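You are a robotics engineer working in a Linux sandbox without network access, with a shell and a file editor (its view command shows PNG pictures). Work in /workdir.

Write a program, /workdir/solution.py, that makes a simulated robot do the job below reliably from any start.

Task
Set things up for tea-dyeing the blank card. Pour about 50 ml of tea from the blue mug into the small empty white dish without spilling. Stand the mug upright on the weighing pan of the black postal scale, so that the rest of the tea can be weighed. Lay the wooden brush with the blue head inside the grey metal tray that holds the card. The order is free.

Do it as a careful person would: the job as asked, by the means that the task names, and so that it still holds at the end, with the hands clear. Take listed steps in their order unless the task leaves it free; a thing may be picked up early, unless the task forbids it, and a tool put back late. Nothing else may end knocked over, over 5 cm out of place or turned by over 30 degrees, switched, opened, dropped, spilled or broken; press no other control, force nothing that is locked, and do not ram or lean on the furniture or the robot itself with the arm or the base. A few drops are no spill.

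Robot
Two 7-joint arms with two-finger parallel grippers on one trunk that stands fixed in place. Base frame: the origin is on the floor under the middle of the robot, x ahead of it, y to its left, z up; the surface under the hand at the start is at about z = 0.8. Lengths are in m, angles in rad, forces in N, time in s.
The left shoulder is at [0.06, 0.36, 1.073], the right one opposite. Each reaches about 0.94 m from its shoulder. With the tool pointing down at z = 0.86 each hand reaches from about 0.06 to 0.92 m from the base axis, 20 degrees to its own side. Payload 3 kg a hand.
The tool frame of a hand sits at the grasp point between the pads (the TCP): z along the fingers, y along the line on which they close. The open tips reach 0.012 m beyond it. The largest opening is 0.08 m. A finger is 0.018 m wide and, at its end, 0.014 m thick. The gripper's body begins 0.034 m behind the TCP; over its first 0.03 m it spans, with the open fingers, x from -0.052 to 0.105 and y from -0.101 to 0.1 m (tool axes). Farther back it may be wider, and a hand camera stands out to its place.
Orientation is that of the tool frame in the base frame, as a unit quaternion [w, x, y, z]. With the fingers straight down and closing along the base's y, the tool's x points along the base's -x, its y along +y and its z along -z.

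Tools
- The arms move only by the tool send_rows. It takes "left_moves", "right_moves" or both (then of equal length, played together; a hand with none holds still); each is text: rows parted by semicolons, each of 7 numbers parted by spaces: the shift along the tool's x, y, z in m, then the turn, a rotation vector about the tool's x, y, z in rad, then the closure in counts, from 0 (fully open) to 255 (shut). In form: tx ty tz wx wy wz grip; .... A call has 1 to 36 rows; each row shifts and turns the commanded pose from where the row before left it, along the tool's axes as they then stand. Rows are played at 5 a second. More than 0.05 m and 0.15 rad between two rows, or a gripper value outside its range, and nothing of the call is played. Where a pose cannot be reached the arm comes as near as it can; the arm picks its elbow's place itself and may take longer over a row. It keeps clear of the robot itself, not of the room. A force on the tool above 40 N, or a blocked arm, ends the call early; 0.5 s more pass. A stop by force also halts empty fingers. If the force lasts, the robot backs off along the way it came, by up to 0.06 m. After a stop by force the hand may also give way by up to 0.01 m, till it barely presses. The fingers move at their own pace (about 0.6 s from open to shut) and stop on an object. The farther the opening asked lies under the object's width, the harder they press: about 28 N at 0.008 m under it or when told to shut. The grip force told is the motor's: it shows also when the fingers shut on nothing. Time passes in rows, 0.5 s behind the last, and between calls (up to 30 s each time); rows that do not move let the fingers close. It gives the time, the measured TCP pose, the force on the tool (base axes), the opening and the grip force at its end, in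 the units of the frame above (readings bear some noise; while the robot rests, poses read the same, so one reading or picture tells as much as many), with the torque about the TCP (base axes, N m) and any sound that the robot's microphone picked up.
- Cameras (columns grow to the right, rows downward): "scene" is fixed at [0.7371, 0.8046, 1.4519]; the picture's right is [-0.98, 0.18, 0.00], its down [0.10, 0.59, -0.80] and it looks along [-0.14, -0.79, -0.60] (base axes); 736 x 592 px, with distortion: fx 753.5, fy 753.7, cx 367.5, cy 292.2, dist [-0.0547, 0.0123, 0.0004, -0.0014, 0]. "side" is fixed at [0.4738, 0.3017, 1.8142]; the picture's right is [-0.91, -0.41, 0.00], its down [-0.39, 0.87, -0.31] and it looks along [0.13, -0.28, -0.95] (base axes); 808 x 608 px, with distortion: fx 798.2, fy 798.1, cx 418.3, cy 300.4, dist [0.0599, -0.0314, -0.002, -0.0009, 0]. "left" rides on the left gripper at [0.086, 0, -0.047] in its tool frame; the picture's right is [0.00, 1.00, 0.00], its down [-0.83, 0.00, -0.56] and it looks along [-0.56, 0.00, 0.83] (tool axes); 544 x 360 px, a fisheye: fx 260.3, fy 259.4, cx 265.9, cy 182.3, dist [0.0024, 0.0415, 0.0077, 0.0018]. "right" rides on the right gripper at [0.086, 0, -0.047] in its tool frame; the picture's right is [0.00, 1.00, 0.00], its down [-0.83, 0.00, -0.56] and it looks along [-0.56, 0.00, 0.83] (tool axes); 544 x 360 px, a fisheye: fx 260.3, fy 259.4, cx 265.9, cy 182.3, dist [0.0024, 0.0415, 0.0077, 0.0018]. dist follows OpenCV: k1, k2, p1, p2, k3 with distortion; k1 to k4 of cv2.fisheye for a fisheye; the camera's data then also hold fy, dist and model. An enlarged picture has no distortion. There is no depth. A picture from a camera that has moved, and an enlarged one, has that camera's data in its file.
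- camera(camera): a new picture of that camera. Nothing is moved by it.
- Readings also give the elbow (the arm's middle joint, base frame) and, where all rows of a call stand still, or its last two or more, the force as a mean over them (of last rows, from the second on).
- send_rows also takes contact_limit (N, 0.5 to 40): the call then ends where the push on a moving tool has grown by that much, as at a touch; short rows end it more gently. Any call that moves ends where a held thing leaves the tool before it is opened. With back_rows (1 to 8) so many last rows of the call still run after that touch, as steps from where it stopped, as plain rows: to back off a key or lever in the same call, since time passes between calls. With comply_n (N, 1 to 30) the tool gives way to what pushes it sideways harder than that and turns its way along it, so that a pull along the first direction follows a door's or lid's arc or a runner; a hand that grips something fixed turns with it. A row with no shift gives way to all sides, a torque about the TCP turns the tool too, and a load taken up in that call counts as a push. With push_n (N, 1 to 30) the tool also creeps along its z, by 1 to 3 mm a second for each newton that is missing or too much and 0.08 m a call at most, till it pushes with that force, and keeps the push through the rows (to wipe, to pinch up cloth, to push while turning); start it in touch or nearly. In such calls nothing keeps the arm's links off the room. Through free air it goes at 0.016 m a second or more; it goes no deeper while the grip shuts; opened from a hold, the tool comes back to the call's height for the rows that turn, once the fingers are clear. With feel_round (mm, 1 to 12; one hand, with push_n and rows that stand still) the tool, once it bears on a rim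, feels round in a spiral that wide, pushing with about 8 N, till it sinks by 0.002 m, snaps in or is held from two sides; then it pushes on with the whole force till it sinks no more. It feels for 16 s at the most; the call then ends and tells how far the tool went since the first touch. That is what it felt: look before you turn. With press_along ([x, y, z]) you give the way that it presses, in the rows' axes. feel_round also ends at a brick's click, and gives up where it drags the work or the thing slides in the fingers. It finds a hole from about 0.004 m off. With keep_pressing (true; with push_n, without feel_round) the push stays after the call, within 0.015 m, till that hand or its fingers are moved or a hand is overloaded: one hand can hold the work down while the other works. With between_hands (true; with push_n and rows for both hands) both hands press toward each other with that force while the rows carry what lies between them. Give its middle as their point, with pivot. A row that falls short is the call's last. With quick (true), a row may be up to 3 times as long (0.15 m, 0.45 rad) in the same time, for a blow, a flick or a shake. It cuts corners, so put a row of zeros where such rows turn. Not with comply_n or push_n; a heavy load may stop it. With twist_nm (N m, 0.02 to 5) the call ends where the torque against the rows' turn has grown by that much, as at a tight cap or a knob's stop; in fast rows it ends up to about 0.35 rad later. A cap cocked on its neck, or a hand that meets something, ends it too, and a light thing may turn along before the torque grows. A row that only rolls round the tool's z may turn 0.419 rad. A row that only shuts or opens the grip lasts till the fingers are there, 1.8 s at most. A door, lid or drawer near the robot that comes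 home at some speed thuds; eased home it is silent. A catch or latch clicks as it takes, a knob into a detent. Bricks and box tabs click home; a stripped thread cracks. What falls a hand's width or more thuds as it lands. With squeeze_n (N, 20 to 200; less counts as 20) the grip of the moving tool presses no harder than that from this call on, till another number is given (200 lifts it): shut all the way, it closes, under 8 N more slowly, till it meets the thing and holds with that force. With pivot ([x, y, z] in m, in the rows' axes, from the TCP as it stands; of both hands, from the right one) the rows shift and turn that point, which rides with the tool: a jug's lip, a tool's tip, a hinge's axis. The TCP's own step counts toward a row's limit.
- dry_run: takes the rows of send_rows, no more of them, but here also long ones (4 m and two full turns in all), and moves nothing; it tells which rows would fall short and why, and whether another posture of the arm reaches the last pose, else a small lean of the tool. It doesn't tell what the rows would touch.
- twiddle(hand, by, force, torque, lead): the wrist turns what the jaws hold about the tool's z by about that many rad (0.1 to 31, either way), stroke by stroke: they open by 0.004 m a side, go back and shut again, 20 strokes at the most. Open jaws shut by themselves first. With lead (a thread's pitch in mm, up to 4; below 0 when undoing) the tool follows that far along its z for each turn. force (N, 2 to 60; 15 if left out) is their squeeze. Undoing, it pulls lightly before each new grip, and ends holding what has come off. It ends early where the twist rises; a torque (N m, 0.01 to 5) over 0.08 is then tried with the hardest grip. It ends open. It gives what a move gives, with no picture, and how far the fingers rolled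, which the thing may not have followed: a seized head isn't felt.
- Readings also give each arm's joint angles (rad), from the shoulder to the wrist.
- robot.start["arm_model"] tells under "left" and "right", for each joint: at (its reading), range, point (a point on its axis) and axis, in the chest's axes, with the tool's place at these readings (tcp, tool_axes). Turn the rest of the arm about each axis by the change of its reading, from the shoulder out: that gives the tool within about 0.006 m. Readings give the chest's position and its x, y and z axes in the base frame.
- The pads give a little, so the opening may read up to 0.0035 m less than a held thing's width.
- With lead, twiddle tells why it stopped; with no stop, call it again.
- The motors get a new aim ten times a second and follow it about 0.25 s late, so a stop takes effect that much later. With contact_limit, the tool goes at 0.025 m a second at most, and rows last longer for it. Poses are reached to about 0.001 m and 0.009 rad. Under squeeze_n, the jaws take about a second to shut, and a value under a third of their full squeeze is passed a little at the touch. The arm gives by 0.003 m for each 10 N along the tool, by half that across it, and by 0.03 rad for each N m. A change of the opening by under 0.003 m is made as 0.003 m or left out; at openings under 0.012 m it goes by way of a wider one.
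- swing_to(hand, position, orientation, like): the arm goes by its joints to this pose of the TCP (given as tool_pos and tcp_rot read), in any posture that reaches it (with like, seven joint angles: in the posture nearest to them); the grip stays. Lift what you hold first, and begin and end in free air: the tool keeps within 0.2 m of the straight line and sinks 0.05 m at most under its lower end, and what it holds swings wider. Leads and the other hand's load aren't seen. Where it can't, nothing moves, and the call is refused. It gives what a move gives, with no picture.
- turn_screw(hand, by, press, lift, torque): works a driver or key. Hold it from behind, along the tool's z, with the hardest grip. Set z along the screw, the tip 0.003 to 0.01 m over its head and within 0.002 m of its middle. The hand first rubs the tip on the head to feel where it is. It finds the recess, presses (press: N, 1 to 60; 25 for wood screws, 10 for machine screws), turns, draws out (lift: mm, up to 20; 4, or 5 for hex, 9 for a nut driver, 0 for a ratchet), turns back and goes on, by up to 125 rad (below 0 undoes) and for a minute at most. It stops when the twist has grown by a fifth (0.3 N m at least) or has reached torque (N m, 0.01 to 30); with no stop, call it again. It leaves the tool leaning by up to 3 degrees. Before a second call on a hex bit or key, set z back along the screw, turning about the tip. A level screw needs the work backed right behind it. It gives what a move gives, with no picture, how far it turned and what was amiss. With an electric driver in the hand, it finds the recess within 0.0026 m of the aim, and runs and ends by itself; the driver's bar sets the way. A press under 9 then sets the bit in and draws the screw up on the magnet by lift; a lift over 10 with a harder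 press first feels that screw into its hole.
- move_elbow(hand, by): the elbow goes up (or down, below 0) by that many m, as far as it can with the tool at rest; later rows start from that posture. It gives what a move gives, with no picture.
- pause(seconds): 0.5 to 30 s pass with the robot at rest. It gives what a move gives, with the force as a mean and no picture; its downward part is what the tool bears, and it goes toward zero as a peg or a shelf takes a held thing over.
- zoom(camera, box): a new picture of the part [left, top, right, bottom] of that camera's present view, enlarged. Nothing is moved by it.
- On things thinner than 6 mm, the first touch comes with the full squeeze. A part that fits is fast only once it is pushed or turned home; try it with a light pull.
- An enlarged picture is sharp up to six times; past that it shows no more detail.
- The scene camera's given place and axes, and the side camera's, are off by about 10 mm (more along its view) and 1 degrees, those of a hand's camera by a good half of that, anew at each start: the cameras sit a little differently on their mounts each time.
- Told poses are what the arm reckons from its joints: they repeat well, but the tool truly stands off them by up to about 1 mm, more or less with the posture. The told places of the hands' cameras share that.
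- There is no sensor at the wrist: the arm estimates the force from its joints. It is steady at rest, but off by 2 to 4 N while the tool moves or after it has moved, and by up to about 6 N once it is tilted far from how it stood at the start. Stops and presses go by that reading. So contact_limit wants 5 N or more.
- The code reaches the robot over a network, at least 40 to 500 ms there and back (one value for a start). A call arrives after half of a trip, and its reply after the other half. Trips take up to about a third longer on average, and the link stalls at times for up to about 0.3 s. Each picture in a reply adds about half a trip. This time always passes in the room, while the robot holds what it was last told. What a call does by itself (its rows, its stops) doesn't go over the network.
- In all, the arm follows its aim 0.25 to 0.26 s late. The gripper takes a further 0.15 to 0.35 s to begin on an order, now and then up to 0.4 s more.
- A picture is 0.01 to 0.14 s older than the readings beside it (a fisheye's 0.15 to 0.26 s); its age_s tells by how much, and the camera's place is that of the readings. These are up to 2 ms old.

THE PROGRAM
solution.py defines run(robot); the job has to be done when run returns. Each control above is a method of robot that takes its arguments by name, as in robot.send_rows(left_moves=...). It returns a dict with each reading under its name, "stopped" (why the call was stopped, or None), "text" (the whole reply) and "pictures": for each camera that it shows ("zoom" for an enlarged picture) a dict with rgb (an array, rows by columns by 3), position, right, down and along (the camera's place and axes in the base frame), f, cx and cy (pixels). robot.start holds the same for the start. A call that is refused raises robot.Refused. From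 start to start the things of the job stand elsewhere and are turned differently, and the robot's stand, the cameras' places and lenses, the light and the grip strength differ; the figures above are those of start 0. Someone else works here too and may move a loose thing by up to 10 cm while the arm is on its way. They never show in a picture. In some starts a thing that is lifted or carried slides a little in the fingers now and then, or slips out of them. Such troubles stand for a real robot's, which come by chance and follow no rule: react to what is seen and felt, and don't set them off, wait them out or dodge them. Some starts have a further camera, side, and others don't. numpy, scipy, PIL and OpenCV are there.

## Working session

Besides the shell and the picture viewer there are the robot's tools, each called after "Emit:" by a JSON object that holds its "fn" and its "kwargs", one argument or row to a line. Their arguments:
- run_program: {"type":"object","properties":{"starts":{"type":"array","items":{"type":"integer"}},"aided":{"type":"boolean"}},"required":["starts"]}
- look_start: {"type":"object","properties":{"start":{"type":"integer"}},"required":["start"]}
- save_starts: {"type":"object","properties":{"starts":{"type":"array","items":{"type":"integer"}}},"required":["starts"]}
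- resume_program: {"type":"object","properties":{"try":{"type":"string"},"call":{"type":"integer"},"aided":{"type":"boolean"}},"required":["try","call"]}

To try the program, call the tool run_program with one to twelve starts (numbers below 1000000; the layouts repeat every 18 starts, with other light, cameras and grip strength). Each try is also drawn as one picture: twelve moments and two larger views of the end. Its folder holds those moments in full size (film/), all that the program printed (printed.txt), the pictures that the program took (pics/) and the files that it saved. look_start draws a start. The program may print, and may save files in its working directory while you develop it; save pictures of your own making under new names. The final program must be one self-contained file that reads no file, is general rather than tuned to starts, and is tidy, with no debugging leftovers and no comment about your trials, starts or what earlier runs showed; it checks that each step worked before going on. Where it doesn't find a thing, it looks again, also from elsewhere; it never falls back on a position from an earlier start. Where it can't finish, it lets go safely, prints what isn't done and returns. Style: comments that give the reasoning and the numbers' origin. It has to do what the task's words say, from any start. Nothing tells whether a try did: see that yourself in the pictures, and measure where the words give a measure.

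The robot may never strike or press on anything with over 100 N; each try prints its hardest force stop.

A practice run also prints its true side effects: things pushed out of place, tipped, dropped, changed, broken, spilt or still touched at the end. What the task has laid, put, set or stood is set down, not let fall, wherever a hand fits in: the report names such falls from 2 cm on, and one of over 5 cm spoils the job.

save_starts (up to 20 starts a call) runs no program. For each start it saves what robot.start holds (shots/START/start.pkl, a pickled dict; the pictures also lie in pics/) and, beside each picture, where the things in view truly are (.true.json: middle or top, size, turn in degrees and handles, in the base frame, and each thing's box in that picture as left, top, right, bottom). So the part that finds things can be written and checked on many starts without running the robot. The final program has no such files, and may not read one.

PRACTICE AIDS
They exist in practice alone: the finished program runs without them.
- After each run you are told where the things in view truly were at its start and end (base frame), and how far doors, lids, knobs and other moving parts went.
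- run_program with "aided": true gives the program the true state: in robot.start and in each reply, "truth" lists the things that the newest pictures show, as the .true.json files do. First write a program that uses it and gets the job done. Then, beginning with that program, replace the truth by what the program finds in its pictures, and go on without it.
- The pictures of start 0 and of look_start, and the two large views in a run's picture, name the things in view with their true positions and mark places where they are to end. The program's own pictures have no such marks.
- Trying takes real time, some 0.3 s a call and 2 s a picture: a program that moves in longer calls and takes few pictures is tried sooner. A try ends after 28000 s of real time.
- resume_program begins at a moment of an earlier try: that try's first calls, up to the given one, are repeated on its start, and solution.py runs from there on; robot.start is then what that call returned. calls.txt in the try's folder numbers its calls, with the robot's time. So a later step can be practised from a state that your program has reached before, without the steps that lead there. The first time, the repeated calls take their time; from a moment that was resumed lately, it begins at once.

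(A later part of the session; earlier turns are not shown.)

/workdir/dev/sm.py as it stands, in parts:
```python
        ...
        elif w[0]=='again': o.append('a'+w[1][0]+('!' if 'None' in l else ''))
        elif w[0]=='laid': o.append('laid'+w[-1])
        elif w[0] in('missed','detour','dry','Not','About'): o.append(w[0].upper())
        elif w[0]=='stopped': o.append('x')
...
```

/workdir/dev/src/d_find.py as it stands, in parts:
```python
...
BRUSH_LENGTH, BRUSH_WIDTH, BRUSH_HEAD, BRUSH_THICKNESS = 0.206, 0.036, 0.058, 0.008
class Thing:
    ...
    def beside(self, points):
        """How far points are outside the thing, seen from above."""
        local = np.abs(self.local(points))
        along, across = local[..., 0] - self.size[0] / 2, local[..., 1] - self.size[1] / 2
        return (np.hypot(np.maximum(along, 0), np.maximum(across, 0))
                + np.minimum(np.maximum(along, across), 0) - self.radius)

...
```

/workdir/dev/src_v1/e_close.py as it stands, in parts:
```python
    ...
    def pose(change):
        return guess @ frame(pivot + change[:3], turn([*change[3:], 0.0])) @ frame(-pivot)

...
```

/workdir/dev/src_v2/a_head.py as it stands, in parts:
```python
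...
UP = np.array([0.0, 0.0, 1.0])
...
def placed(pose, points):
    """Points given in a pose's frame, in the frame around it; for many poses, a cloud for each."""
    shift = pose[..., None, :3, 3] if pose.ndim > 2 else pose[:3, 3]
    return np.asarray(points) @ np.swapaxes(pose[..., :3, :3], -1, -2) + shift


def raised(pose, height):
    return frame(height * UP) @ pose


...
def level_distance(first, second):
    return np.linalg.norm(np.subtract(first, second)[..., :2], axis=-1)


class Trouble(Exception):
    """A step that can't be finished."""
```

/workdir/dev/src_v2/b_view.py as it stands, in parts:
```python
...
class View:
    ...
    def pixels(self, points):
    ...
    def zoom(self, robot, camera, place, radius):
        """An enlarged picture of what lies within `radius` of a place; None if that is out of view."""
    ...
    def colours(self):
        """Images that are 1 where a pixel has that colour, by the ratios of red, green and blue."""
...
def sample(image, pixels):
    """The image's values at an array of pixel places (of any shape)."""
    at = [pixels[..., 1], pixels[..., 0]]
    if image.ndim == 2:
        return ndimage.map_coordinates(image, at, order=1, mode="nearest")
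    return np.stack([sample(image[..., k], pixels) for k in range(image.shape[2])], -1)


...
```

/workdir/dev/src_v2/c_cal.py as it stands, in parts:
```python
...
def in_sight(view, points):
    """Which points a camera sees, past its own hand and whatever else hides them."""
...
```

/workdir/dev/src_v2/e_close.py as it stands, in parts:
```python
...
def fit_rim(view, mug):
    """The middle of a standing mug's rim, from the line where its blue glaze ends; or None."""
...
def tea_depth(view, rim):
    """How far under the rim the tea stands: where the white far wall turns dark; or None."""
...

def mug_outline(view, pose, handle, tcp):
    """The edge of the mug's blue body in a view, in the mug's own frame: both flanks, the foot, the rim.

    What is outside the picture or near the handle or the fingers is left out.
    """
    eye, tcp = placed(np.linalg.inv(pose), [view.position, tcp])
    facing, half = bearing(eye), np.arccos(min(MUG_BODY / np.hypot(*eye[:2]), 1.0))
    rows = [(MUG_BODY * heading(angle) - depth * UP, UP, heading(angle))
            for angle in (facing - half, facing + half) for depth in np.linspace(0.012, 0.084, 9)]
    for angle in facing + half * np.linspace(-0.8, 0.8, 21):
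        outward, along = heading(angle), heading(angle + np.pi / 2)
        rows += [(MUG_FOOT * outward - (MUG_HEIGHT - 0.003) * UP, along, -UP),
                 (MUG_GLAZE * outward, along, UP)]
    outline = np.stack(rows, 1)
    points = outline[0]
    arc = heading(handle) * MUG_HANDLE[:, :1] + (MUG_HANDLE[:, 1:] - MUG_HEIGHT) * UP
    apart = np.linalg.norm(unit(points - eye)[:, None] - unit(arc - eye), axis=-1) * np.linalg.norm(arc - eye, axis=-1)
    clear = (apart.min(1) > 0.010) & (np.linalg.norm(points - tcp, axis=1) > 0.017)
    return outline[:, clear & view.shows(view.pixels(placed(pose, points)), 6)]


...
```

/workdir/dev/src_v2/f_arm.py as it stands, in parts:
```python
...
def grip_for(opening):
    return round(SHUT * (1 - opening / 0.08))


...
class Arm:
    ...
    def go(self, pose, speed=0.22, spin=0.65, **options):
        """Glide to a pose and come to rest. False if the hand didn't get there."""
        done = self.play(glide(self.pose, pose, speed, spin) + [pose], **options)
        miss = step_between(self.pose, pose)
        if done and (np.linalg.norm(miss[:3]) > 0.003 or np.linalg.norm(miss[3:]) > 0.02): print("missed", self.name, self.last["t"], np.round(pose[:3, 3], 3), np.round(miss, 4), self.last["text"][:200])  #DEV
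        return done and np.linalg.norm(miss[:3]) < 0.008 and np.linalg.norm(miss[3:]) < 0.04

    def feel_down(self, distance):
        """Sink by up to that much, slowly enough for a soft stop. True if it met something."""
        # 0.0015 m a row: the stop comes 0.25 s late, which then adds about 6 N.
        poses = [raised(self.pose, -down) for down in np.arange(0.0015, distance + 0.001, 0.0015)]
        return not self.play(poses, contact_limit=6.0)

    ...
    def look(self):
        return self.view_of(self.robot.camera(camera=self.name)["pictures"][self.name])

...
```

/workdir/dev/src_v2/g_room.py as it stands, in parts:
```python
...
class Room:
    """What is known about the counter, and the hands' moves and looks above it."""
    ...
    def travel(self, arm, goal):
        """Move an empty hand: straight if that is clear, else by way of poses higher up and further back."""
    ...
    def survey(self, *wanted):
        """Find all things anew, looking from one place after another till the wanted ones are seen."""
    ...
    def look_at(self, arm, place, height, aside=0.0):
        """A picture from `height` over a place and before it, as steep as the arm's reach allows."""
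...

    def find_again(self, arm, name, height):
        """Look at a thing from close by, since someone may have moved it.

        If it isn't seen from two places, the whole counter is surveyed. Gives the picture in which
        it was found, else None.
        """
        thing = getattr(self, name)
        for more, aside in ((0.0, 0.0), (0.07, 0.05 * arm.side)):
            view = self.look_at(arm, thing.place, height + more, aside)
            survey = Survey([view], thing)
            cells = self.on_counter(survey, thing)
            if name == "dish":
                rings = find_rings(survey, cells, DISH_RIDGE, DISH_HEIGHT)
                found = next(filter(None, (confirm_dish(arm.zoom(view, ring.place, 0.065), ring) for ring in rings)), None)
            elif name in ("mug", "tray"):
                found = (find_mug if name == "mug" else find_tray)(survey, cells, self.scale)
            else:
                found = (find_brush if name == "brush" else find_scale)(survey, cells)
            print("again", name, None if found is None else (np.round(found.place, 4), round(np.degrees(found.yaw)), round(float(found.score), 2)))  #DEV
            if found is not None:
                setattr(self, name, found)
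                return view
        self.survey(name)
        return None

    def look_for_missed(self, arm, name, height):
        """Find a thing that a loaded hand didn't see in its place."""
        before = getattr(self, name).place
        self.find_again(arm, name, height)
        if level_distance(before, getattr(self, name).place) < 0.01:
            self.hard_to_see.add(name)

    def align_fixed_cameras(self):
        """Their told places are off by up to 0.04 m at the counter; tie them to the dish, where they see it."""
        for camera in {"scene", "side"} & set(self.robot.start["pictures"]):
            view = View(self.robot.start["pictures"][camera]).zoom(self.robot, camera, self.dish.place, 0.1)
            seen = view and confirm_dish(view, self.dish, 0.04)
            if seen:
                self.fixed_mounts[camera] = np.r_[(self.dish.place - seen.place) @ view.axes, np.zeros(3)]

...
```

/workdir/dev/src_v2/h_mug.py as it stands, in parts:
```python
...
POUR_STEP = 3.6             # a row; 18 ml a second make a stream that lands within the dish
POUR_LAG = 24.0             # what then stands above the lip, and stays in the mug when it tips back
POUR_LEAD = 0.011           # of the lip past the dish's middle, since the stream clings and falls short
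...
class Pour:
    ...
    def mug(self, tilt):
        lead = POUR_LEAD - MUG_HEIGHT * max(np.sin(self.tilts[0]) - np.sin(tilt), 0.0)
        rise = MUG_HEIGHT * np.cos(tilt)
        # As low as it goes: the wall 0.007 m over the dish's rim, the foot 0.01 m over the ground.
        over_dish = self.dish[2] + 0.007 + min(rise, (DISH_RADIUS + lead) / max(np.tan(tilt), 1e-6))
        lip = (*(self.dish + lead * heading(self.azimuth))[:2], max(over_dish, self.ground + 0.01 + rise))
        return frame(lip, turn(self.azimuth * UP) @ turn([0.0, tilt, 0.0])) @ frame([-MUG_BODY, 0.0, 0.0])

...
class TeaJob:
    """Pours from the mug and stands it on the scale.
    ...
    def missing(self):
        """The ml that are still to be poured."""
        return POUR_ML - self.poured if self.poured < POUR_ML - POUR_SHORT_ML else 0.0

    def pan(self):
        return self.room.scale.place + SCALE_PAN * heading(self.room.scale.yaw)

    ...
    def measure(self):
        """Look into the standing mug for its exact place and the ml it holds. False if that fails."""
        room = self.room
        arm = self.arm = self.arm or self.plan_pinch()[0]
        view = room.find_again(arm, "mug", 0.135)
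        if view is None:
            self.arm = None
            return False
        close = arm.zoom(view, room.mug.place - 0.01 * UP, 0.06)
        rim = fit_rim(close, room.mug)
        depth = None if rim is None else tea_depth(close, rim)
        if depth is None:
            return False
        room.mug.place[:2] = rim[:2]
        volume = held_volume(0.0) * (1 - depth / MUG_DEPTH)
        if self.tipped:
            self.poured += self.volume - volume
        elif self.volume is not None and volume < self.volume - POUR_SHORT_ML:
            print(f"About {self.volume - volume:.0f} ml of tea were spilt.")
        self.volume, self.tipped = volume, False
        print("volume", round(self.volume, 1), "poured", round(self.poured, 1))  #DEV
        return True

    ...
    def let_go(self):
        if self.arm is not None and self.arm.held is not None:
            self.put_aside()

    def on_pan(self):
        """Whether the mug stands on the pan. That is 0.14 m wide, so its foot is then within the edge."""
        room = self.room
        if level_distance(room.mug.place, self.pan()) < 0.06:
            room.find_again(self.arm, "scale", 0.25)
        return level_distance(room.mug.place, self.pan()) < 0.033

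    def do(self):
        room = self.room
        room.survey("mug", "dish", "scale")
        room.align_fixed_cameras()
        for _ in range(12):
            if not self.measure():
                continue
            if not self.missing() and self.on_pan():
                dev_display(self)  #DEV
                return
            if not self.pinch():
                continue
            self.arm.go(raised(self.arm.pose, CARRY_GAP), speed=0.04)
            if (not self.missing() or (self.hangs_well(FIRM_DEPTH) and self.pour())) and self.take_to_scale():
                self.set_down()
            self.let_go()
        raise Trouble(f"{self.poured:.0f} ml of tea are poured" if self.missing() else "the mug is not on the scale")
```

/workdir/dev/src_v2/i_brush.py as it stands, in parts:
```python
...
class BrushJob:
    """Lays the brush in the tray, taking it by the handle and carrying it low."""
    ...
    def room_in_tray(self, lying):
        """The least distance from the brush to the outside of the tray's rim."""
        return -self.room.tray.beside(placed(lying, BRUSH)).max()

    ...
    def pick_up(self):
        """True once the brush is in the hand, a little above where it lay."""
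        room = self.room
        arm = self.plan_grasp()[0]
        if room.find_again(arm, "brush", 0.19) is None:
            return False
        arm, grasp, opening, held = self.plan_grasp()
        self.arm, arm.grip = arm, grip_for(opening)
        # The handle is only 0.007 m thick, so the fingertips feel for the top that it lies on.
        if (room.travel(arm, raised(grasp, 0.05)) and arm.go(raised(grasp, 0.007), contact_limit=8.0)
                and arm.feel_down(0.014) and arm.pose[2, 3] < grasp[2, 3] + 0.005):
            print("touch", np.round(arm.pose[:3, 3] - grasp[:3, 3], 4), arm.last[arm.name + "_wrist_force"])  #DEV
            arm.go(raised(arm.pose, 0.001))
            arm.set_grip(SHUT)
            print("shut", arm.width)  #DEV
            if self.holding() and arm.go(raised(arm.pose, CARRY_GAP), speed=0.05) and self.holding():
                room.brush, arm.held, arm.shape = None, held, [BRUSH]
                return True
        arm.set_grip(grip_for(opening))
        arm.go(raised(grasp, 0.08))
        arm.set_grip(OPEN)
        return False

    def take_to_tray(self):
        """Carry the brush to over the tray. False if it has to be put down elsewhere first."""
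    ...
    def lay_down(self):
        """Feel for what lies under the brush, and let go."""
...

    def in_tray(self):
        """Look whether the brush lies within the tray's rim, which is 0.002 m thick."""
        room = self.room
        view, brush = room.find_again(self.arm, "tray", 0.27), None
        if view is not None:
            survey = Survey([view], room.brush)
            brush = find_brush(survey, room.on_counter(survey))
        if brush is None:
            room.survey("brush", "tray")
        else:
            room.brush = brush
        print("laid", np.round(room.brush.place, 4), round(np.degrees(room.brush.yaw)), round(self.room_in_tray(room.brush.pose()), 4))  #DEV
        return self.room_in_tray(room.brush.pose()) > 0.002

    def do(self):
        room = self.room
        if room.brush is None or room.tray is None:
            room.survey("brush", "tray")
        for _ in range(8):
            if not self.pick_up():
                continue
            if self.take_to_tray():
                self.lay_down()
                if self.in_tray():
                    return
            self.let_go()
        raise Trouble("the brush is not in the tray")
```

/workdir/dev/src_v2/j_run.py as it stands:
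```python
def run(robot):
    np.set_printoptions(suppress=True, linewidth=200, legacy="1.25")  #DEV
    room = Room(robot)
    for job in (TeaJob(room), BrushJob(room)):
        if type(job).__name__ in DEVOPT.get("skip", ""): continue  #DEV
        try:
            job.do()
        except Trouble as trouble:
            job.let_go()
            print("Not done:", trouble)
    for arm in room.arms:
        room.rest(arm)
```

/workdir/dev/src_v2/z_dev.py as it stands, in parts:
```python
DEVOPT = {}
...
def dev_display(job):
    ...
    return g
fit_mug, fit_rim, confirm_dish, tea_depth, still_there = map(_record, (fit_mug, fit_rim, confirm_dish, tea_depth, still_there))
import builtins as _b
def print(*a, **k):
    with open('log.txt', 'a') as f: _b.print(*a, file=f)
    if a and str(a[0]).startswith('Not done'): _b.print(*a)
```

```bash
cd /workdir/dev && python3 - <<'EOF'
import re
def sub(fn, a, b):
    s=open('src/'+fn).read()
    assert s.count(a)==1, (fn, a, s.count(a))
    open('src/'+fn,'w').write(s.replace(a,b))

# brush check from the hover pose
sub('e_close.py', '''def mug_outline(view, pose, handle, tcp):''', '''def shows_brush(view, pose):
    """Whether a close view shows the brush in that pose: wood all along its handle, blue at its head."""
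    tail, neck, tip = -BRUSH_LENGTH / 2, BRUSH_LENGTH / 2 - BRUSH_HEAD, BRUSH_LENGTH / 2
    for colour, first, last, least in (("wood", tail + 0.015, neck - 0.005, 0.8), ("blue", neck + 0.005, tip - 0.005, 0.4)):
        strip = placed(pose, np.linspace([(first, aside, 0.0) for aside in (-0.006, 0.0, 0.006)],
                                         [(last, aside, 0.0) for aside in (-0.006, 0.0, 0.006)], 24))
        seen = in_sight(view, strip[:, 1])
        found = sample(view.colours[colour], view.pixels(strip)).max(1)
        print("shows", colour, seen.sum(), round(float(found[seen].mean()), 2) if seen.any() else None)  #DEV
        if seen.sum() > 5 and found[seen].mean() < least:
            return False
    return True


def mug_outline(view, pose, handle, tcp):''')

sub('i_brush.py', '''        self.arm, arm.grip = arm, grip_for(opening)
        # The handle is only 0.007 m thick, so the fingertips feel for the top that it lies on.
        if (room.travel(arm, raised(grasp, 0.05)) and arm.go(raised(grasp, 0.007), contact_limit=8.0)
                and arm.feel_down(0.014) and arm.pose[2, 3] < grasp[2, 3] + 0.005):
''', '''        self.arm, arm.grip = arm, grip_for(opening)
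        if not room.travel(arm, raised(grasp, 0.04)):
            return False
        if not (shows_brush(arm.look(), room.brush.pose()) or "brush" in room.hard_to_see):
            room.look_for_missed(arm, "brush", 0.19)
            return False
        # The handle is only 0.007 m thick, so the fingertips feel for the top that it lies on.
        if (arm.go(raised(grasp, 0.007), contact_limit=8.0) and arm.feel_down(0.014)
                and arm.pose[2, 3] < grasp[2, 3] + 0.005):
''')
sub('i_brush.py', '''        for _ in range(8):
            if not self.pick_up():
                continue
            if self.take_to_tray():
                self.lay_down()
                if self.in_tray():
                    return
            self.let_go()
        raise Trouble("the brush is not in the tray")
''', '''        for _ in range(8):
            if self.arm is not None and room.tray.beside(room.brush.place) < 0:
                self.look_into_tray()
                if not self.undone():
                    return
            if self.pick_up() and self.take_to_tray():
                self.lay_down()
            self.let_go()
''')
sub('i_brush.py', '''    def in_tray(self):
        """Look whether the brush lies within the tray's rim, which is 0.002 m thick."""
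        room = self.room
''', '''    def look_into_tray(self):
        room = self.room
''')
sub('i_brush.py', '''        return self.room_in_tray(room.brush.pose()) > 0.002
''', '''
    def undone(self):
        """What is left to do, by what was last seen. The tray's rim is 0.002 m thick."""
        room = self.room
        laid = room.brush and room.tray and self.room_in_tray(room.brush.pose()) > 0.002
        return [] if laid else ["the brush is not in the tray"]
''')

sub('h_mug.py', 'POUR_LAG = 24.0 ', 'POUR_LAG = 21.5 ')
sub('h_mug.py', '''        view = room.find_again(arm, "mug", 0.135)
        if view is None:
            self.arm = None
            return False
        close = arm.zoom(view, room.mug.place - 0.01 * UP, 0.06)
        rim = fit_rim(close, room.mug)
        depth = None if rim is None else tea_depth(close, rim)
        if depth is None:
            return False
''', '''        for aside in (0.0, 0.05, -0.05):
            view = room.find_again(arm, "mug", 0.135, aside)
            if view is None:
                self.arm = None
                return False
            close = arm.zoom(view, room.mug.place - 0.01 * UP, 0.06)
            rim = fit_rim(close, room.mug)
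            depth = None if rim is None else tea_depth(close, rim)
            if depth is not None:
                break
        else:
            return False
''')
sub('g_room.py', '''    def find_again(self, arm, name, height):''', '''    def find_again(self, arm, name, height, aside=0.0):''')
sub('g_room.py', '''        for more, aside in ((0.0, 0.0), (0.07, 0.05 * arm.side)):
            view = self.look_at(arm, thing.place, height + more, aside)''', '''        for higher, further in ((0.0, 0.0), (0.07, 0.05 * arm.side)):
            view = self.look_at(arm, thing.place, height + higher, aside + further)''')
sub('h_mug.py', '''    def on_pan(self):
        """Whether the mug stands on the pan. That is 0.14 m wide, so its foot is then within the edge."""
        room = self.room
        if level_distance(room.mug.place, self.pan()) < 0.06:
            room.find_again(self.arm, "scale", 0.25)
        return level_distance(room.mug.place, self.pan()) < 0.033

    def do(self):
        room = self.room
        room.survey("mug", "dish", "scale")
        room.align_fixed_cameras()
        for _ in range(12):
            if not self.measure():
                continue
            if not self.missing() and self.on_pan():
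                dev_display(self)  #DEV
                return
''', '''    def undone(self):
        """What is left to do, by what was last seen."""
        room = self.room
        left = [f"{self.missing():.0f} ml of tea are not poured"] if self.missing() else []
        # The pan is 0.14 m wide, so that near its middle the mug's foot is within its edge.
        if not (room.mug and room.scale and level_distance(room.mug.place, self.pan()) < 0.033):
            left.append("the mug is not on the scale")
        return left

    def do(self):
        room = self.room
        if room.dish is None or room.mug is None or room.scale is None:
            room.survey("mug", "dish", "scale")
            room.align_fixed_cameras()
        for _ in range(12):
            if not self.measure():
                continue
            if not self.undone():
                room.find_again(self.arm, "scale", 0.25)
                if not self.undone():
                    dev_display(self)  #DEV
                    return
''')
sub('h_mug.py', '''        raise Trouble(f"{self.poured:.0f} ml of tea are poured" if self.missing() else "the mug is not on the scale")
''', '')
open('src/j_run.py','w').write('''def run(robot):
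    def attempt(step, *arguments):
        try:
            step(*arguments)
        except (Trouble, robot.Refused) as trouble:
            print("Trouble:", trouble)

    np.set_printoptions(suppress=True, linewidth=200, legacy="1.25")  #DEV
    room = Room(robot)
    jobs = left = [TeaJob(room), BrushJob(room)]
    jobs = left = [job for job in jobs if type(job).__name__ not in DEVOPT.get("skip", "")]  #DEV
    for _ in range(3):
        for job in left:
            attempt(job.do)
            attempt(job.let_go)
        # Someone else works here too, so all is looked over at the end, and put right if need be.
        attempt(room.survey, "mug", "scale", "brush", "tray")
        left = [job for job in jobs if job.undone()]
        if not left:
            break
    for arm in room.arms:
        attempt(room.rest, arm)
    for job in left:
        print("Not done:", "; ".join(job.undone()))
''')
sub('z_dev.py', "startswith('Not done')", "startswith(('Not done', 'Trouble', 'About'))")
sub('z_dev.py', "fit_mug, fit_rim, confirm_dish, tea_depth, still_there = map(_record, (fit_mug, fit_rim, confirm_dish, tea_depth, still_there))", "fit_mug, fit_rim, confirm_dish, tea_depth, still_there, shows_brush = map(_record, (fit_mug, fit_rim, confirm_dish, tea_depth, still_there, shows_brush))")
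s=open('sm.py').read()
s=s.replace("        elif w[0]=='laid'","        elif w[0]=='shows': o.append(w[1][0]+w[2]+':'+w[3])\n        elif w[0]=='laid'").replace("'Not','About')","'Not','About','Trouble:')")
open('sm.py','w').write(s)
EOF
./build.sh "DEVOPT.update(record=True,display=True)"
```

```text
1659 /workdir/solution.py
```

Emit:
{"fn": "run_program", "kwargs": {
  "starts": [3610,3611,3612,3613,3614,3615,3616,3617,3606]
}}

```text
start 3610: the program ran to its end; ended at 133 s after 89 calls; force stops 0; side effects: none; picture: runs/026_start3610/film.png
truly, at the start (base frame, m): mug middle [0.707, 0.192, 0.847], turned 79.0 degrees; dye dish middle [0.48, 0.121, 0.815], turned -90.0 degrees; postal scale pan top [0.528, 0.261, 0.818], turned -90.0 degrees; paste brush middle [0.715, -0.083, 0.806], turned 108.0 degrees; dyeing tray top [0.529, -0.166, 0.802], turned -94.0 degrees; spray bottle trigger middle [0.73, -0.278, 0.98], turned to -0.0 degrees (shut 0.0, open 20.0); postal scale middle [0.51, 0.261, 0.809], turned -90.0 degrees; wax pellet middle [0.529, 0.401, 0.805], turned -39.0 degrees; wax pellet middle [0.551, 0.404, 0.805], turned 29.0 degrees; wax pellet middle [0.531, 0.423, 0.805], turned -56.0 degrees; postal scale tare button middle [0.424, 0.206, 0.819], slid to -0.0 (shut 0.0, open 0.002); bee seal die middle [0.45, 0.51, 0.844], turned -90.0 degrees; wax pellet middle [0.569, 0.406, 0.805], turned 97.0 degrees; wax pellet middle [0.549, 0.424, 0.805], turned 12.0 degrees; wax pellet middle [0.533, 0.442, 0.805], turned -73.0 degrees; wax pellet tray middle [0.55, 0.43, 0.806], turned -90.0 degrees
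truly, at the end (base frame, m): mug middle [0.511, 0.271, 0.865], turned 147.0 degrees; dye dish middle [0.48, 0.121, 0.815], turned -90.0 degrees; postal scale pan top [0.528, 0.261, 0.818], turned -90.0 degrees; paste brush middle [0.525, -0.168, 0.808], turned -118.0 degrees; dyeing tray top [0.529, -0.166, 0.802], turned -94.0 degrees; bee seal die middle [0.45, 0.51, 0.844], turned -90.0 degrees; sponge middle [0.49, -0.35, 0.816]; wax pellet middle [0.533, 0.442, 0.805], turned -73.0 degrees; wax pellet middle [0.531, 0.423, 0.805], turned -56.0 degrees; wax pellet middle [0.534, 0.457, 0.805], turned -90.0 degrees; wax pellet middle [0.529, 0.401, 0.805], turned -39.0 degrees; wax pellet middle [0.547, 0.454, 0.805], turned -22.0 degrees; wax pellet middle [0.547, 0.439, 0.805], turned -5.0 degrees; wax pellet middle [0.549, 0.424, 0.805], turned 12.0 degrees; wax pellet tray middle [0.55, 0.43, 0.806], turned -90.0 degrees; wax pellet middle [0.551, 0.404, 0.805], turned 29.0 degrees
truly, parts that move: spray bottle trigger turns from 0 (shut) to 20 (open) degrees: -0 at the start, -0 to -0 on the way, -0 at the end; postal scale tare button slides from 0 (shut) to 2 (open) mm: -0 at the start, -0 to -0 on the way, -0 at the end; right supply cupboard door turns from 0 (shut) to 108 (open) degrees: 0 at the start, 0 to 0 on the way, 0 at the end

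start 3611: the program ran to its end; ended at 136 s after 81 calls; force stops 0; side effects: none; picture: runs/026_start3611/film.png
truly, at the start (base frame, m): mug middle [0.805, 0.082, 0.847], turned 136.0 degrees; dye dish middle [0.58, 0.046, 0.815], turned -90.0 degrees; postal scale pan top [0.628, 0.186, 0.818], turned -90.0 degrees; paste brush middle [0.865, -0.154, 0.806], turned 117.0 degrees; dyeing tray top [0.646, -0.133, 0.802], turned -168.0 degrees; postal scale middle [0.61, 0.186, 0.809], turned -90.0 degrees; postal scale tare button middle [0.524, 0.131, 0.819], slid to -0.0 (shut 0.0, open 0.002); wax pellet middle [0.629, 0.401, 0.805], turned -39.0 degrees; wax pellet middle [0.651, 0.404, 0.805], turned 29.0 degrees; wax pellet middle [0.669, 0.406, 0.805], turned 97.0 degrees; wax pellet middle [0.631, 0.423, 0.805], turned -56.0 degrees; wax pellet middle [0.649, 0.424, 0.805], turned 12.0 degrees; wax pellet middle [0.671, 0.422, 0.805], turned 80.0 degrees; wax pellet tray middle [0.65, 0.43, 0.806], turned -90.0 degrees; wax pellet middle [0.633, 0.442, 0.805], turned -73.0 degrees; wax pellet middle [0.647, 0.439, 0.805], turned -5.0 degrees
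truly, at the end (base frame, m): mug middle [0.61, 0.196, 0.865], turned 140.0 degrees; dye dish middle [0.58, 0.046, 0.815], turned -90.0 degrees; postal scale pan top [0.628, 0.186, 0.818], turned -90.0 degrees; paste brush middle [0.873, -0.22, 0.806], turned 120.0 degrees; dyeing tray top [0.646, -0.133, 0.802], turned -168.0 degrees; bee seal die middle [0.55, 0.51, 0.844], turned -90.0 degrees; sponge middle [0.59, -0.35, 0.816]; stone tile middle [0.56, 0.62, 0.804], turned -90.0 degrees; wax pellet middle [0.629, 0.401, 0.805], turned -39.0 degrees; wax pellet tray middle [0.65, 0.43, 0.806], turned -90.0 degrees; wax warmer switch middle [0.689, 0.56, 0.822], turned to 8.0 degrees (shut 8.0, open -8.0); dyeing tray middle [0.646, -0.133, 0.807], turned -168.0 degrees; blank dyeing card middle [0.646, -0.133, 0.802], turned -165.0 degrees
truly, parts that move: postal scale tare button slides from 0 (shut) to 2 (open) mm: -0 at the start, -0 to -0 on the way, -0 at the end; spray bottle trigger turns from 0 (shut) to 20 (open) degrees: -0 at the start, -0 to -0 on the way, -0 at the end; right supply cupboard door turns from 0 (shut) to 108 (open) degrees: 0 at the start, 0 to 0 on the way, 0 at the end; wax warmer switch turns from 8 (shut) to -8 (open) degrees: 8 at the start, 8 to 8 on the way, 8 at the end
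Trouble: neither hand can take hold of the brush
Trouble: neither hand can take hold of the brush
Trouble: neither hand can take hold of the brush
Not done: the brush is not in the tray

start 3612: the program ran to its end; ended at 141 s after 86 calls; force stops 0; side effects: none; picture: runs/026_start3612/film.png
truly, at the start (base frame, m): mug middle [0.725, 0.124, 0.847], turned -92.0 degrees; dye dish middle [0.53, 0.116, 0.815], turned -90.0 degrees; postal scale pan top [0.578, 0.256, 0.818], turned -90.0 degrees; paste brush middle [0.746, -0.088, 0.806], turned -94.0 degrees; dyeing tray top [0.566, -0.136, 0.802], turned 72.0 degrees; postal scale middle [0.56, 0.256, 0.809], turned -90.0 degrees; postal scale tare button middle [0.474, 0.201, 0.819], slid to -0.0 (shut 0.0, open 0.002); wax pellet tray middle [0.6, 0.43, 0.806], turned -90.0 degrees; wax pellet middle [0.583, 0.442, 0.805], turned -73.0 degrees; bee seal die middle [0.5, 0.51, 0.844], turned -90.0 degrees; wax pellet middle [0.584, 0.457, 0.805], turned -90.0 degrees; dyeing tray middle [0.566, -0.136, 0.807], turned 72.0 degrees; blank dyeing card middle [0.566, -0.136, 0.802], turned 75.0 degrees; spray bottle trigger middle [0.78, -0.284, 0.98], turned to -0.0 degrees (shut 0.0, open 20.0); paste tin middle [0.79, 0.336, 0.811], turned -90.0 degrees; sponge middle [0.54, -0.35, 0.816]
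truly, at the end (base frame, m): mug middle [0.561, 0.246, 0.865], turned -162.0 degrees; dye dish middle [0.53, 0.116, 0.815], turned -90.0 degrees; postal scale pan top [0.578, 0.256, 0.818], turned -90.0 degrees; paste brush middle [0.563, -0.137, 0.808], turned -132.0 degrees; dyeing tray top [0.566, -0.136, 0.802], turned 72.0 degrees; bee seal die middle [0.5, 0.51, 0.844], turned -90.0 degrees; sponge middle [0.54, -0.35, 0.816]; stone tile middle [0.51, 0.62, 0.804], turned -90.0 degrees; wax pellet tray middle [0.6, 0.43, 0.806], turned -90.0 degrees; postal scale tare button middle [0.474, 0.201, 0.819], slid to -0.0 (shut 0.0, open 0.002); dyeing tray middle [0.566, -0.136, 0.807], turned 72.0 degrees; blank dyeing card middle [0.567, -0.136, 0.802], turned 75.0 degrees; postal scale middle [0.56, 0.256, 0.809], turned -90.0 degrees; wax warmer switch middle [0.639, 0.56, 0.822], turned to 8.0 degrees (shut 8.0, open -8.0); spray bottle trigger middle [0.78, -0.284, 0.98], turned to -0.0 degrees (shut 0.0, open 20.0); melting spoon middle [0.7, 0.618, 0.852], turned -90.0 degrees
truly, parts that move: postal scale tare button slides from 0 (shut) to 2 (open) mm: -0 at the start, -0 to -0 on the way, -0 at the end; spray bottle trigger turns from 0 (shut) to 20 (open) degrees: -0 at the start, -0 to -0 on the way, -0 at the end; right supply cupboard door turns from 0 (shut) to 108 (open) degrees: 0 at the start, 0 to 0 on the way, 0 at the end; wax warmer switch turns from 8 (shut) to -8 (open) degrees: 8 at the start, 8 to 8 on the way, 8 at the end

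start 3613: the program ran to its end; ended at 136 s after 89 calls; force stops 0; side effects: none; picture: runs/026_start3613/film.png
truly, at the start (base frame, m): mug middle [0.788, 0.239, 0.847], turned 73.0 degrees; dye dish middle [0.53, 0.197, 0.815], turned -90.0 degrees; postal scale pan top [0.578, 0.337, 0.818], turned -90.0 degrees; paste brush middle [0.649, -0.293, 0.806], turned -97.0 degrees; dyeing tray top [0.56, 0.017, 0.802], turned -90.0 degrees; spray bottle trigger middle [0.78, -0.202, 0.98], turned to -0.0 degrees (shut 0.0, open 20.0); spray bottle middle [0.78, -0.233, 0.912], turned -90.0 degrees; postal scale middle [0.56, 0.337, 0.809], turned -90.0 degrees; postal scale tare button middle [0.474, 0.282, 0.819], slid to -0.0 (shut 0.0, open 0.002); wax pellet middle [0.579, 0.451, 0.805], turned -39.0 degrees; wax pellet middle [0.601, 0.454, 0.805], turned 29.0 degrees; wax pellet middle [0.619, 0.456, 0.805], turned 97.0 degrees; dyeing tray middle [0.56, 0.017, 0.807], turned -90.0 degrees; blank dyeing card middle [0.56, 0.017, 0.802], turned -87.0 degrees; wax pellet middle [0.582, 0.473, 0.805], turned -56.0 degrees; wax pellet middle [0.599, 0.474, 0.805], turned 12.0 degrees
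truly, at the end (base frame, m): mug middle [0.559, 0.345, 0.865], turned 148.0 degrees; dye dish middle [0.53, 0.197, 0.815], turned -90.0 degrees; postal scale pan top [0.578, 0.337, 0.818], turned -90.0 degrees; paste brush middle [0.557, 0.022, 0.808], turned 119.0 degrees; dyeing tray top [0.56, 0.017, 0.802], turned -90.0 degrees; bee seal die middle [0.5, 0.56, 0.844], turned -90.0 degrees; sponge middle [0.54, -0.3, 0.816]; postal scale tare button middle [0.474, 0.282, 0.819], slid to -0.0 (shut 0.0, open 0.002); wax pellet middle [0.579, 0.451, 0.805], turned -39.0 degrees; wax pellet middle [0.582, 0.473, 0.805], turned -56.0 degrees; postal scale middle [0.56, 0.337, 0.809], turned -90.0 degrees; wax pellet middle [0.599, 0.474, 0.805], turned 12.0 degrees; wax pellet middle [0.601, 0.454, 0.805], turned 29.0 degrees; wax pellet tray middle [0.6, 0.48, 0.806], turned -90.0 degrees; wax pellet middle [0.619, 0.456, 0.805], turned 97.0 degrees; wax pellet middle [0.621, 0.472, 0.805], turned 80.0 degrees
truly, parts that move: spray bottle trigger turns from 0 (shut) to 20 (open) degrees: -0 at the start, -0 to -0 on the way, -0 at the end; postal scale tare button slides from 0 (shut) to 2 (open) mm: -0 at the start, -0 to -0 on the way, -0 at the end; right supply cupboard door turns from 0 (shut) to 108 (open) degrees: 0 at the start, 0 to 0 on the way, 0 at the end

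start 3614: the program ran to its end; ended at 201 s after 121 calls; force stops 0; side effects: none; picture: runs/026_start3614/film.png
truly, at the start (base frame, m): mug middle [0.803, 0.103, 0.847], turned 110.0 degrees; dye dish middle [0.53, 0.031, 0.815], turned -90.0 degrees; postal scale pan top [0.578, 0.171, 0.818], turned -90.0 degrees; paste brush middle [0.745, -0.084, 0.806], turned 111.0 degrees; dyeing tray top [0.56, -0.149, 0.802], turned -90.0 degrees; sponge middle [0.54, -0.35, 0.816]; dyeing tray middle [0.56, -0.149, 0.807], turned -90.0 degrees; blank dyeing card middle [0.56, -0.149, 0.802], turned -87.0 degrees; spray bottle trigger middle [0.78, -0.368, 0.98], turned to -0.0 degrees (shut 0.0, open 20.0); postal scale middle [0.56, 0.171, 0.809], turned -90.0 degrees; postal scale tare button middle [0.474, 0.116, 0.819], slid to -0.0 (shut 0.0, open 0.002); spray bottle middle [0.78, -0.399, 0.912], turned -90.0 degrees; wax pellet middle [0.601, 0.404, 0.805], turned 29.0 degrees; wax pellet middle [0.619, 0.406, 0.805], turned 97.0 degrees; wax pellet middle [0.581, 0.423, 0.805], turned -56.0 degrees; wax pellet middle [0.599, 0.424, 0.805], turned 12.0 degrees
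truly, at the end (base frame, m): mug middle [0.562, 0.181, 0.865], turned 139.0 degrees; dye dish middle [0.53, 0.031, 0.815], turned -90.0 degrees; postal scale pan top [0.578, 0.171, 0.818], turned -90.0 degrees; paste brush middle [0.555, -0.137, 0.808], turned 115.0 degrees; dyeing tray top [0.56, -0.149, 0.802], turned -90.0 degrees; bee seal die middle [0.5, 0.51, 0.844], turned -90.0 degrees; sponge middle [0.54, -0.35, 0.816]; stone tile middle [0.51, 0.62, 0.804], turned -90.0 degrees; wax pellet tray middle [0.6, 0.43, 0.806], turned -90.0 degrees; dyeing tray middle [0.56, -0.149, 0.807], turned -90.0 degrees; blank dyeing card middle [0.56, -0.149, 0.802], turned -87.0 degrees; wax warmer switch middle [0.639, 0.56, 0.822], turned to 8.0 degrees (shut 8.0, open -8.0); spray bottle trigger middle [0.78, -0.368, 0.98], turned to -0.0 degrees (shut 0.0, open 20.0); melting spoon middle [0.7, 0.618, 0.852], turned -90.0 degrees
truly, parts that move: spray bottle trigger turns from 0 (shut) to 20 (open) degrees: -0 at the start, -0 to -0 on the way, -0 at the end; postal scale tare button slides from 0 (shut) to 2 (open) mm: -0 at the start, -0 to -0 on the way, -0 at the end; right supply cupboard door turns from 0 (shut) to 108 (open) degrees: 0 at the start, 0 to 0 on the way, 0 at the end; wax warmer switch turns from 8 (shut) to -8 (open) degrees: 8 at the start, 8 to 8 on the way, 8 at the end

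start 3615: the program ran to its end; ended at 117 s after 84 calls; force stops 0; side effects: none; picture: runs/026_start3615/film.png
truly, at the start (base frame, m): mug middle [0.763, 0.085, 0.847], turned 168.0 degrees; dye dish middle [0.526, 0.08, 0.815], turned -90.0 degrees; postal scale pan top [0.574, 0.22, 0.818], turned -90.0 degrees; paste brush middle [0.706, -0.119, 0.806], turned 58.0 degrees; dyeing tray top [0.502, -0.14, 0.802], turned -101.0 degrees; spray bottle trigger middle [0.776, -0.319, 0.98], turned to -0.0 degrees (shut 0.0, open 20.0); postal scale tare button middle [0.47, 0.165, 0.819], slid to -0.0 (shut 0.0, open 0.002); spray bottle middle [0.776, -0.35, 0.912], turned -90.0 degrees; postal scale middle [0.556, 0.22, 0.809], turned -90.0 degrees; masking tape middle [0.729, -0.279, 1.472], turned -98.0 degrees; dyeing tray middle [0.502, -0.14, 0.807], turned -101.0 degrees; blank dyeing card middle [0.502, -0.14, 0.802], turned -98.0 degrees; ball of twine middle [0.716, -0.07, 1.495], turned -64.0 degrees; sponge middle [0.49, -0.35, 0.816]; wax pellet middle [0.529, 0.401, 0.805], turned -39.0 degrees; wax pellet middle [0.551, 0.404, 0.805], turned 29.0 degrees
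truly, at the end (base frame, m): mug middle [0.554, 0.221, 0.865], turned 163.0 degrees; dye dish middle [0.526, 0.08, 0.815], turned -90.0 degrees; postal scale pan top [0.574, 0.22, 0.818], turned -90.0 degrees; paste brush middle [0.503, -0.135, 0.808], turned 54.0 degrees; dyeing tray top [0.502, -0.14, 0.802], turned -101.0 degrees; bee seal die middle [0.45, 0.51, 0.844], turned -90.0 degrees; sponge middle [0.49, -0.35, 0.816]; wax pellet middle [0.533, 0.442, 0.805], turned -73.0 degrees; wax pellet middle [0.531, 0.423, 0.805], turned -56.0 degrees; wax pellet middle [0.534, 0.457, 0.805], turned -90.0 degrees; wax pellet middle [0.529, 0.401, 0.805], turned -39.0 degrees; wax pellet middle [0.547, 0.454, 0.805], turned -22.0 degrees; wax pellet middle [0.547, 0.439, 0.805], turned -5.0 degrees; wax pellet middle [0.549, 0.424, 0.805], turned 12.0 degrees; wax pellet tray middle [0.55, 0.43, 0.806], turned -90.0 degrees; wax pellet middle [0.551, 0.404, 0.805], turned 29.0 degrees
truly, parts that move: spray bottle trigger turns from 0 (shut) to 20 (open) degrees: -0 at the start, -0 to -0 on the way, -0 at the end; postal scale tare button slides from 0 (shut) to 2 (open) mm: -0 at the start, -0 to -0 on the way, -0 at the end; right supply cupboard door turns from 0 (shut) to 108 (open) degrees: 0 at the start, 0 to 0 on the way, 0 at the end

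start 3616: the program ran to its end; ended at 177 s after 122 calls; force stops 0; side effects: none; picture: runs/026_start3616/film.png
truly, at the start (base frame, m): mug middle [0.86, 0.109, 0.847], turned -168.0 degrees; dye dish middle [0.58, 0.124, 0.815], turned -90.0 degrees; postal scale pan top [0.628, 0.264, 0.818], turned -90.0 degrees; paste brush middle [0.815, -0.101, 0.806], turned -143.0 degrees; dyeing tray top [0.61, -0.056, 0.802], turned -90.0 degrees; spray bottle trigger middle [0.83, -0.276, 0.98], turned to -0.0 degrees (shut 0.0, open 20.0); postal scale tare button middle [0.524, 0.209, 0.819], slid to -0.0 (shut 0.0, open 0.002); dyeing tray middle [0.61, -0.056, 0.807], turned -90.0 degrees; blank dyeing card middle [0.61, -0.056, 0.802], turned -87.0 degrees; postal scale middle [0.61, 0.264, 0.809], turned -90.0 degrees; bee seal die middle [0.55, 0.51, 0.844], turned -90.0 degrees; spray bottle middle [0.83, -0.307, 0.912], turned -90.0 degrees; wax pellet middle [0.629, 0.401, 0.805], turned -39.0 degrees; wax pellet middle [0.631, 0.423, 0.805], turned -56.0 degrees; wax pellet middle [0.651, 0.404, 0.805], turned 29.0 degrees; wax pellet middle [0.633, 0.442, 0.805], turned -73.0 degrees
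truly, at the end (base frame, m): mug middle [0.608, 0.259, 0.865], turned -170.0 degrees; dye dish middle [0.58, 0.124, 0.815], turned -90.0 degrees; postal scale pan top [0.628, 0.264, 0.818], turned -90.0 degrees; paste brush middle [0.601, -0.048, 0.808], turned 113.0 degrees; dyeing tray top [0.61, -0.056, 0.802], turned -90.0 degrees; bee seal die middle [0.55, 0.51, 0.844], turned -90.0 degrees; sponge middle [0.59, -0.35, 0.816]; stone tile middle [0.56, 0.62, 0.804], turned -90.0 degrees; wax pellet middle [0.631, 0.423, 0.805], turned -56.0 degrees; wax pellet middle [0.633, 0.442, 0.805], turned -73.0 degrees; wax pellet middle [0.634, 0.457, 0.805], turned -90.0 degrees; wax pellet middle [0.629, 0.401, 0.805], turned -39.0 degrees; postal scale tare button middle [0.524, 0.209, 0.819], slid to -0.0 (shut 0.0, open 0.002); wax pellet middle [0.647, 0.454, 0.805], turned -22.0 degrees; wax pellet middle [0.647, 0.439, 0.805], turned -5.0 degrees; wax pellet middle [0.649, 0.424, 0.805], turned 12.0 degrees
truly, parts that move: spray bottle trigger turns from 0 (shut) to 20 (open) degrees: -0 at the start, -0 to -0 on the way, -0 at the end; postal scale tare button slides from 0 (shut) to 2 (open) mm: -0 at the start, -0 to -0 on the way, -0 at the end; right supply cupboard door turns from 0 (shut) to 108 (open) degrees: 0 at the start, 0 to 0 on the way, 0 at the end

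start 3617: the program ran to its end; ended at 146 s after 93 calls; force stops 0; side effects: none; picture: runs/026_start3617/film.png
truly, at the start (base frame, m): mug middle [0.805, -0.059, 0.847], turned 88.0 degrees; dye dish middle [0.53, 0.03, 0.815], turned -90.0 degrees; postal scale pan top [0.578, 0.17, 0.818], turned -90.0 degrees; paste brush middle [0.767, -0.207, 0.806], turned -27.0 degrees; dyeing tray top [0.56, -0.15, 0.802], turned -90.0 degrees; spray bottle trigger middle [0.78, -0.37, 0.98], turned to -0.0 degrees (shut 0.0, open 20.0); sponge middle [0.54, -0.35, 0.816]; postal scale middle [0.56, 0.17, 0.809], turned -90.0 degrees; dyeing tray middle [0.56, -0.15, 0.807], turned -90.0 degrees; blank dyeing card middle [0.56, -0.15, 0.802], turned -87.0 degrees; postal scale tare button middle [0.474, 0.115, 0.819], slid to -0.0 (shut 0.0, open 0.002); spray bottle middle [0.78, -0.4, 0.912], turned -90.0 degrees; paste tin middle [0.79, 0.25, 0.811], turned -90.0 degrees; button tin middle [0.79, 0.34, 1.5], turned -90.0 degrees; wax pellet middle [0.579, 0.401, 0.805], turned -39.0 degrees; wax pellet middle [0.601, 0.404, 0.805], turned 29.0 degrees
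truly, at the end (base frame, m): mug middle [0.579, 0.186, 0.865], turned 87.0 degrees; dye dish middle [0.53, 0.03, 0.815], turned -90.0 degrees; postal scale pan top [0.578, 0.17, 0.818], turned -90.0 degrees; paste brush middle [0.558, -0.149, 0.808], turned -65.0 degrees; dyeing tray top [0.56, -0.15, 0.802], turned -90.0 degrees; bee seal die middle [0.5, 0.51, 0.844], turned -90.0 degrees; sponge middle [0.54, -0.35, 0.816]; wax pellet middle [0.581, 0.423, 0.805], turned -56.0 degrees; wax pellet middle [0.583, 0.442, 0.805], turned -73.0 degrees; wax pellet middle [0.584, 0.457, 0.805], turned -90.0 degrees; wax pellet middle [0.579, 0.401, 0.805], turned -39.0 degrees; stone tile middle [0.51, 0.62, 0.804], turned -90.0 degrees; wax pellet middle [0.597, 0.454, 0.805], turned -22.0 degrees; wax pellet middle [0.597, 0.439, 0.805], turned -5.0 degrees; wax pellet middle [0.599, 0.424, 0.805], turned 12.0 degrees; wax pellet tray middle [0.6, 0.43, 0.806], turned -90.0 degrees
truly, parts that move: spray bottle trigger turns from 0 (shut) to 20 (open) degrees: -0 at the start, -0 to -0 on the way, -0 at the end; postal scale tare button slides from 0 (shut) to 2 (open) mm: -0 at the start, -0 to -0 on the way, -0 at the end; right supply cupboard door turns from 0 (shut) to 108 (open) degrees: 0 at the start, 0 to 0 on the way, 0 at the end

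start 3606: the program ran to its end; ended at 314 s after 180 calls; force stops 0; side effects: none; picture: runs/026_start3606/film.png
truly, at the start (base frame, m): mug middle [0.813, -0.008, 0.847], turned -162.0 degrees; dye dish middle [0.53, 0.018, 0.815], turned -90.0 degrees; postal scale pan top [0.578, 0.158, 0.818], turned -90.0 degrees; paste brush middle [0.764, -0.216, 0.806], turned -57.0 degrees; dyeing tray top [0.56, -0.162, 0.802], turned -90.0 degrees; spray bottle trigger middle [0.78, -0.382, 0.98], turned to -0.0 degrees (shut 0.0, open 20.0); spray bottle middle [0.78, -0.413, 0.912], turned -90.0 degrees; sponge middle [0.54, -0.35, 0.816]; postal scale tare button middle [0.474, 0.103, 0.819], slid to -0.0 (shut 0.0, open 0.002); postal scale middle [0.56, 0.158, 0.809], turned -90.0 degrees; dyeing tray middle [0.56, -0.162, 0.807], turned -90.0 degrees; blank dyeing card middle [0.56, -0.162, 0.802], turned -87.0 degrees; paste tin middle [0.79, 0.238, 0.811], turned -90.0 degrees; wax pellet middle [0.579, 0.401, 0.805], turned -39.0 degrees; wax pellet tray middle [0.6, 0.43, 0.806], turned -90.0 degrees; wax pellet middle [0.583, 0.442, 0.805], turned -73.0 degrees
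truly, at the end (base frame, m): mug middle [0.564, 0.16, 0.865], turned 157.0 degrees; dye dish middle [0.53, 0.018, 0.815], turned -90.0 degrees; postal scale pan top [0.578, 0.158, 0.818], turned -90.0 degrees; paste brush middle [0.561, -0.159, 0.808], turned -66.0 degrees; dyeing tray top [0.56, -0.162, 0.802], turned -90.0 degrees; bee seal die middle [0.5, 0.51, 0.844], turned -90.0 degrees; sponge middle [0.54, -0.35, 0.816]; stone tile middle [0.51, 0.62, 0.804], turned -90.0 degrees; wax pellet tray middle [0.6, 0.43, 0.806], turned -90.0 degrees; dyeing tray middle [0.56, -0.162, 0.807], turned -90.0 degrees; blank dyeing card middle [0.56, -0.162, 0.802], turned -87.0 degrees; wax warmer switch middle [0.639, 0.56, 0.822], turned to 8.0 degrees (shut 8.0, open -8.0); spray bottle trigger middle [0.78, -0.382, 0.98], turned to -0.0 degrees (shut 0.0, open 20.0); melting spoon middle [0.7, 0.618, 0.852], turned -90.0 degrees
truly, parts that move: spray bottle trigger turns from 0 (shut) to 20 (open) degrees: -0 at the start, -0 to -0 on the way, -0 at the end; postal scale tare button slides from 0 (shut) to 2 (open) mm: -0 at the start, -0 to 2 on the way, -0 at the end; wax warmer switch turns from 8 (shut) to -8 (open) degrees: 8 at the start, 8 to 8 on the way, 8 at the end; right supply cupboard door turns from 0 (shut) to 108 (open) degrees: 0 at the start, 0 to 0 on the way, 0 at the end; left supply cupboard door turns from 0 (shut) to 108 (open) degrees: 0 at the start, 0 to 0 on the way, 0 at the end
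```

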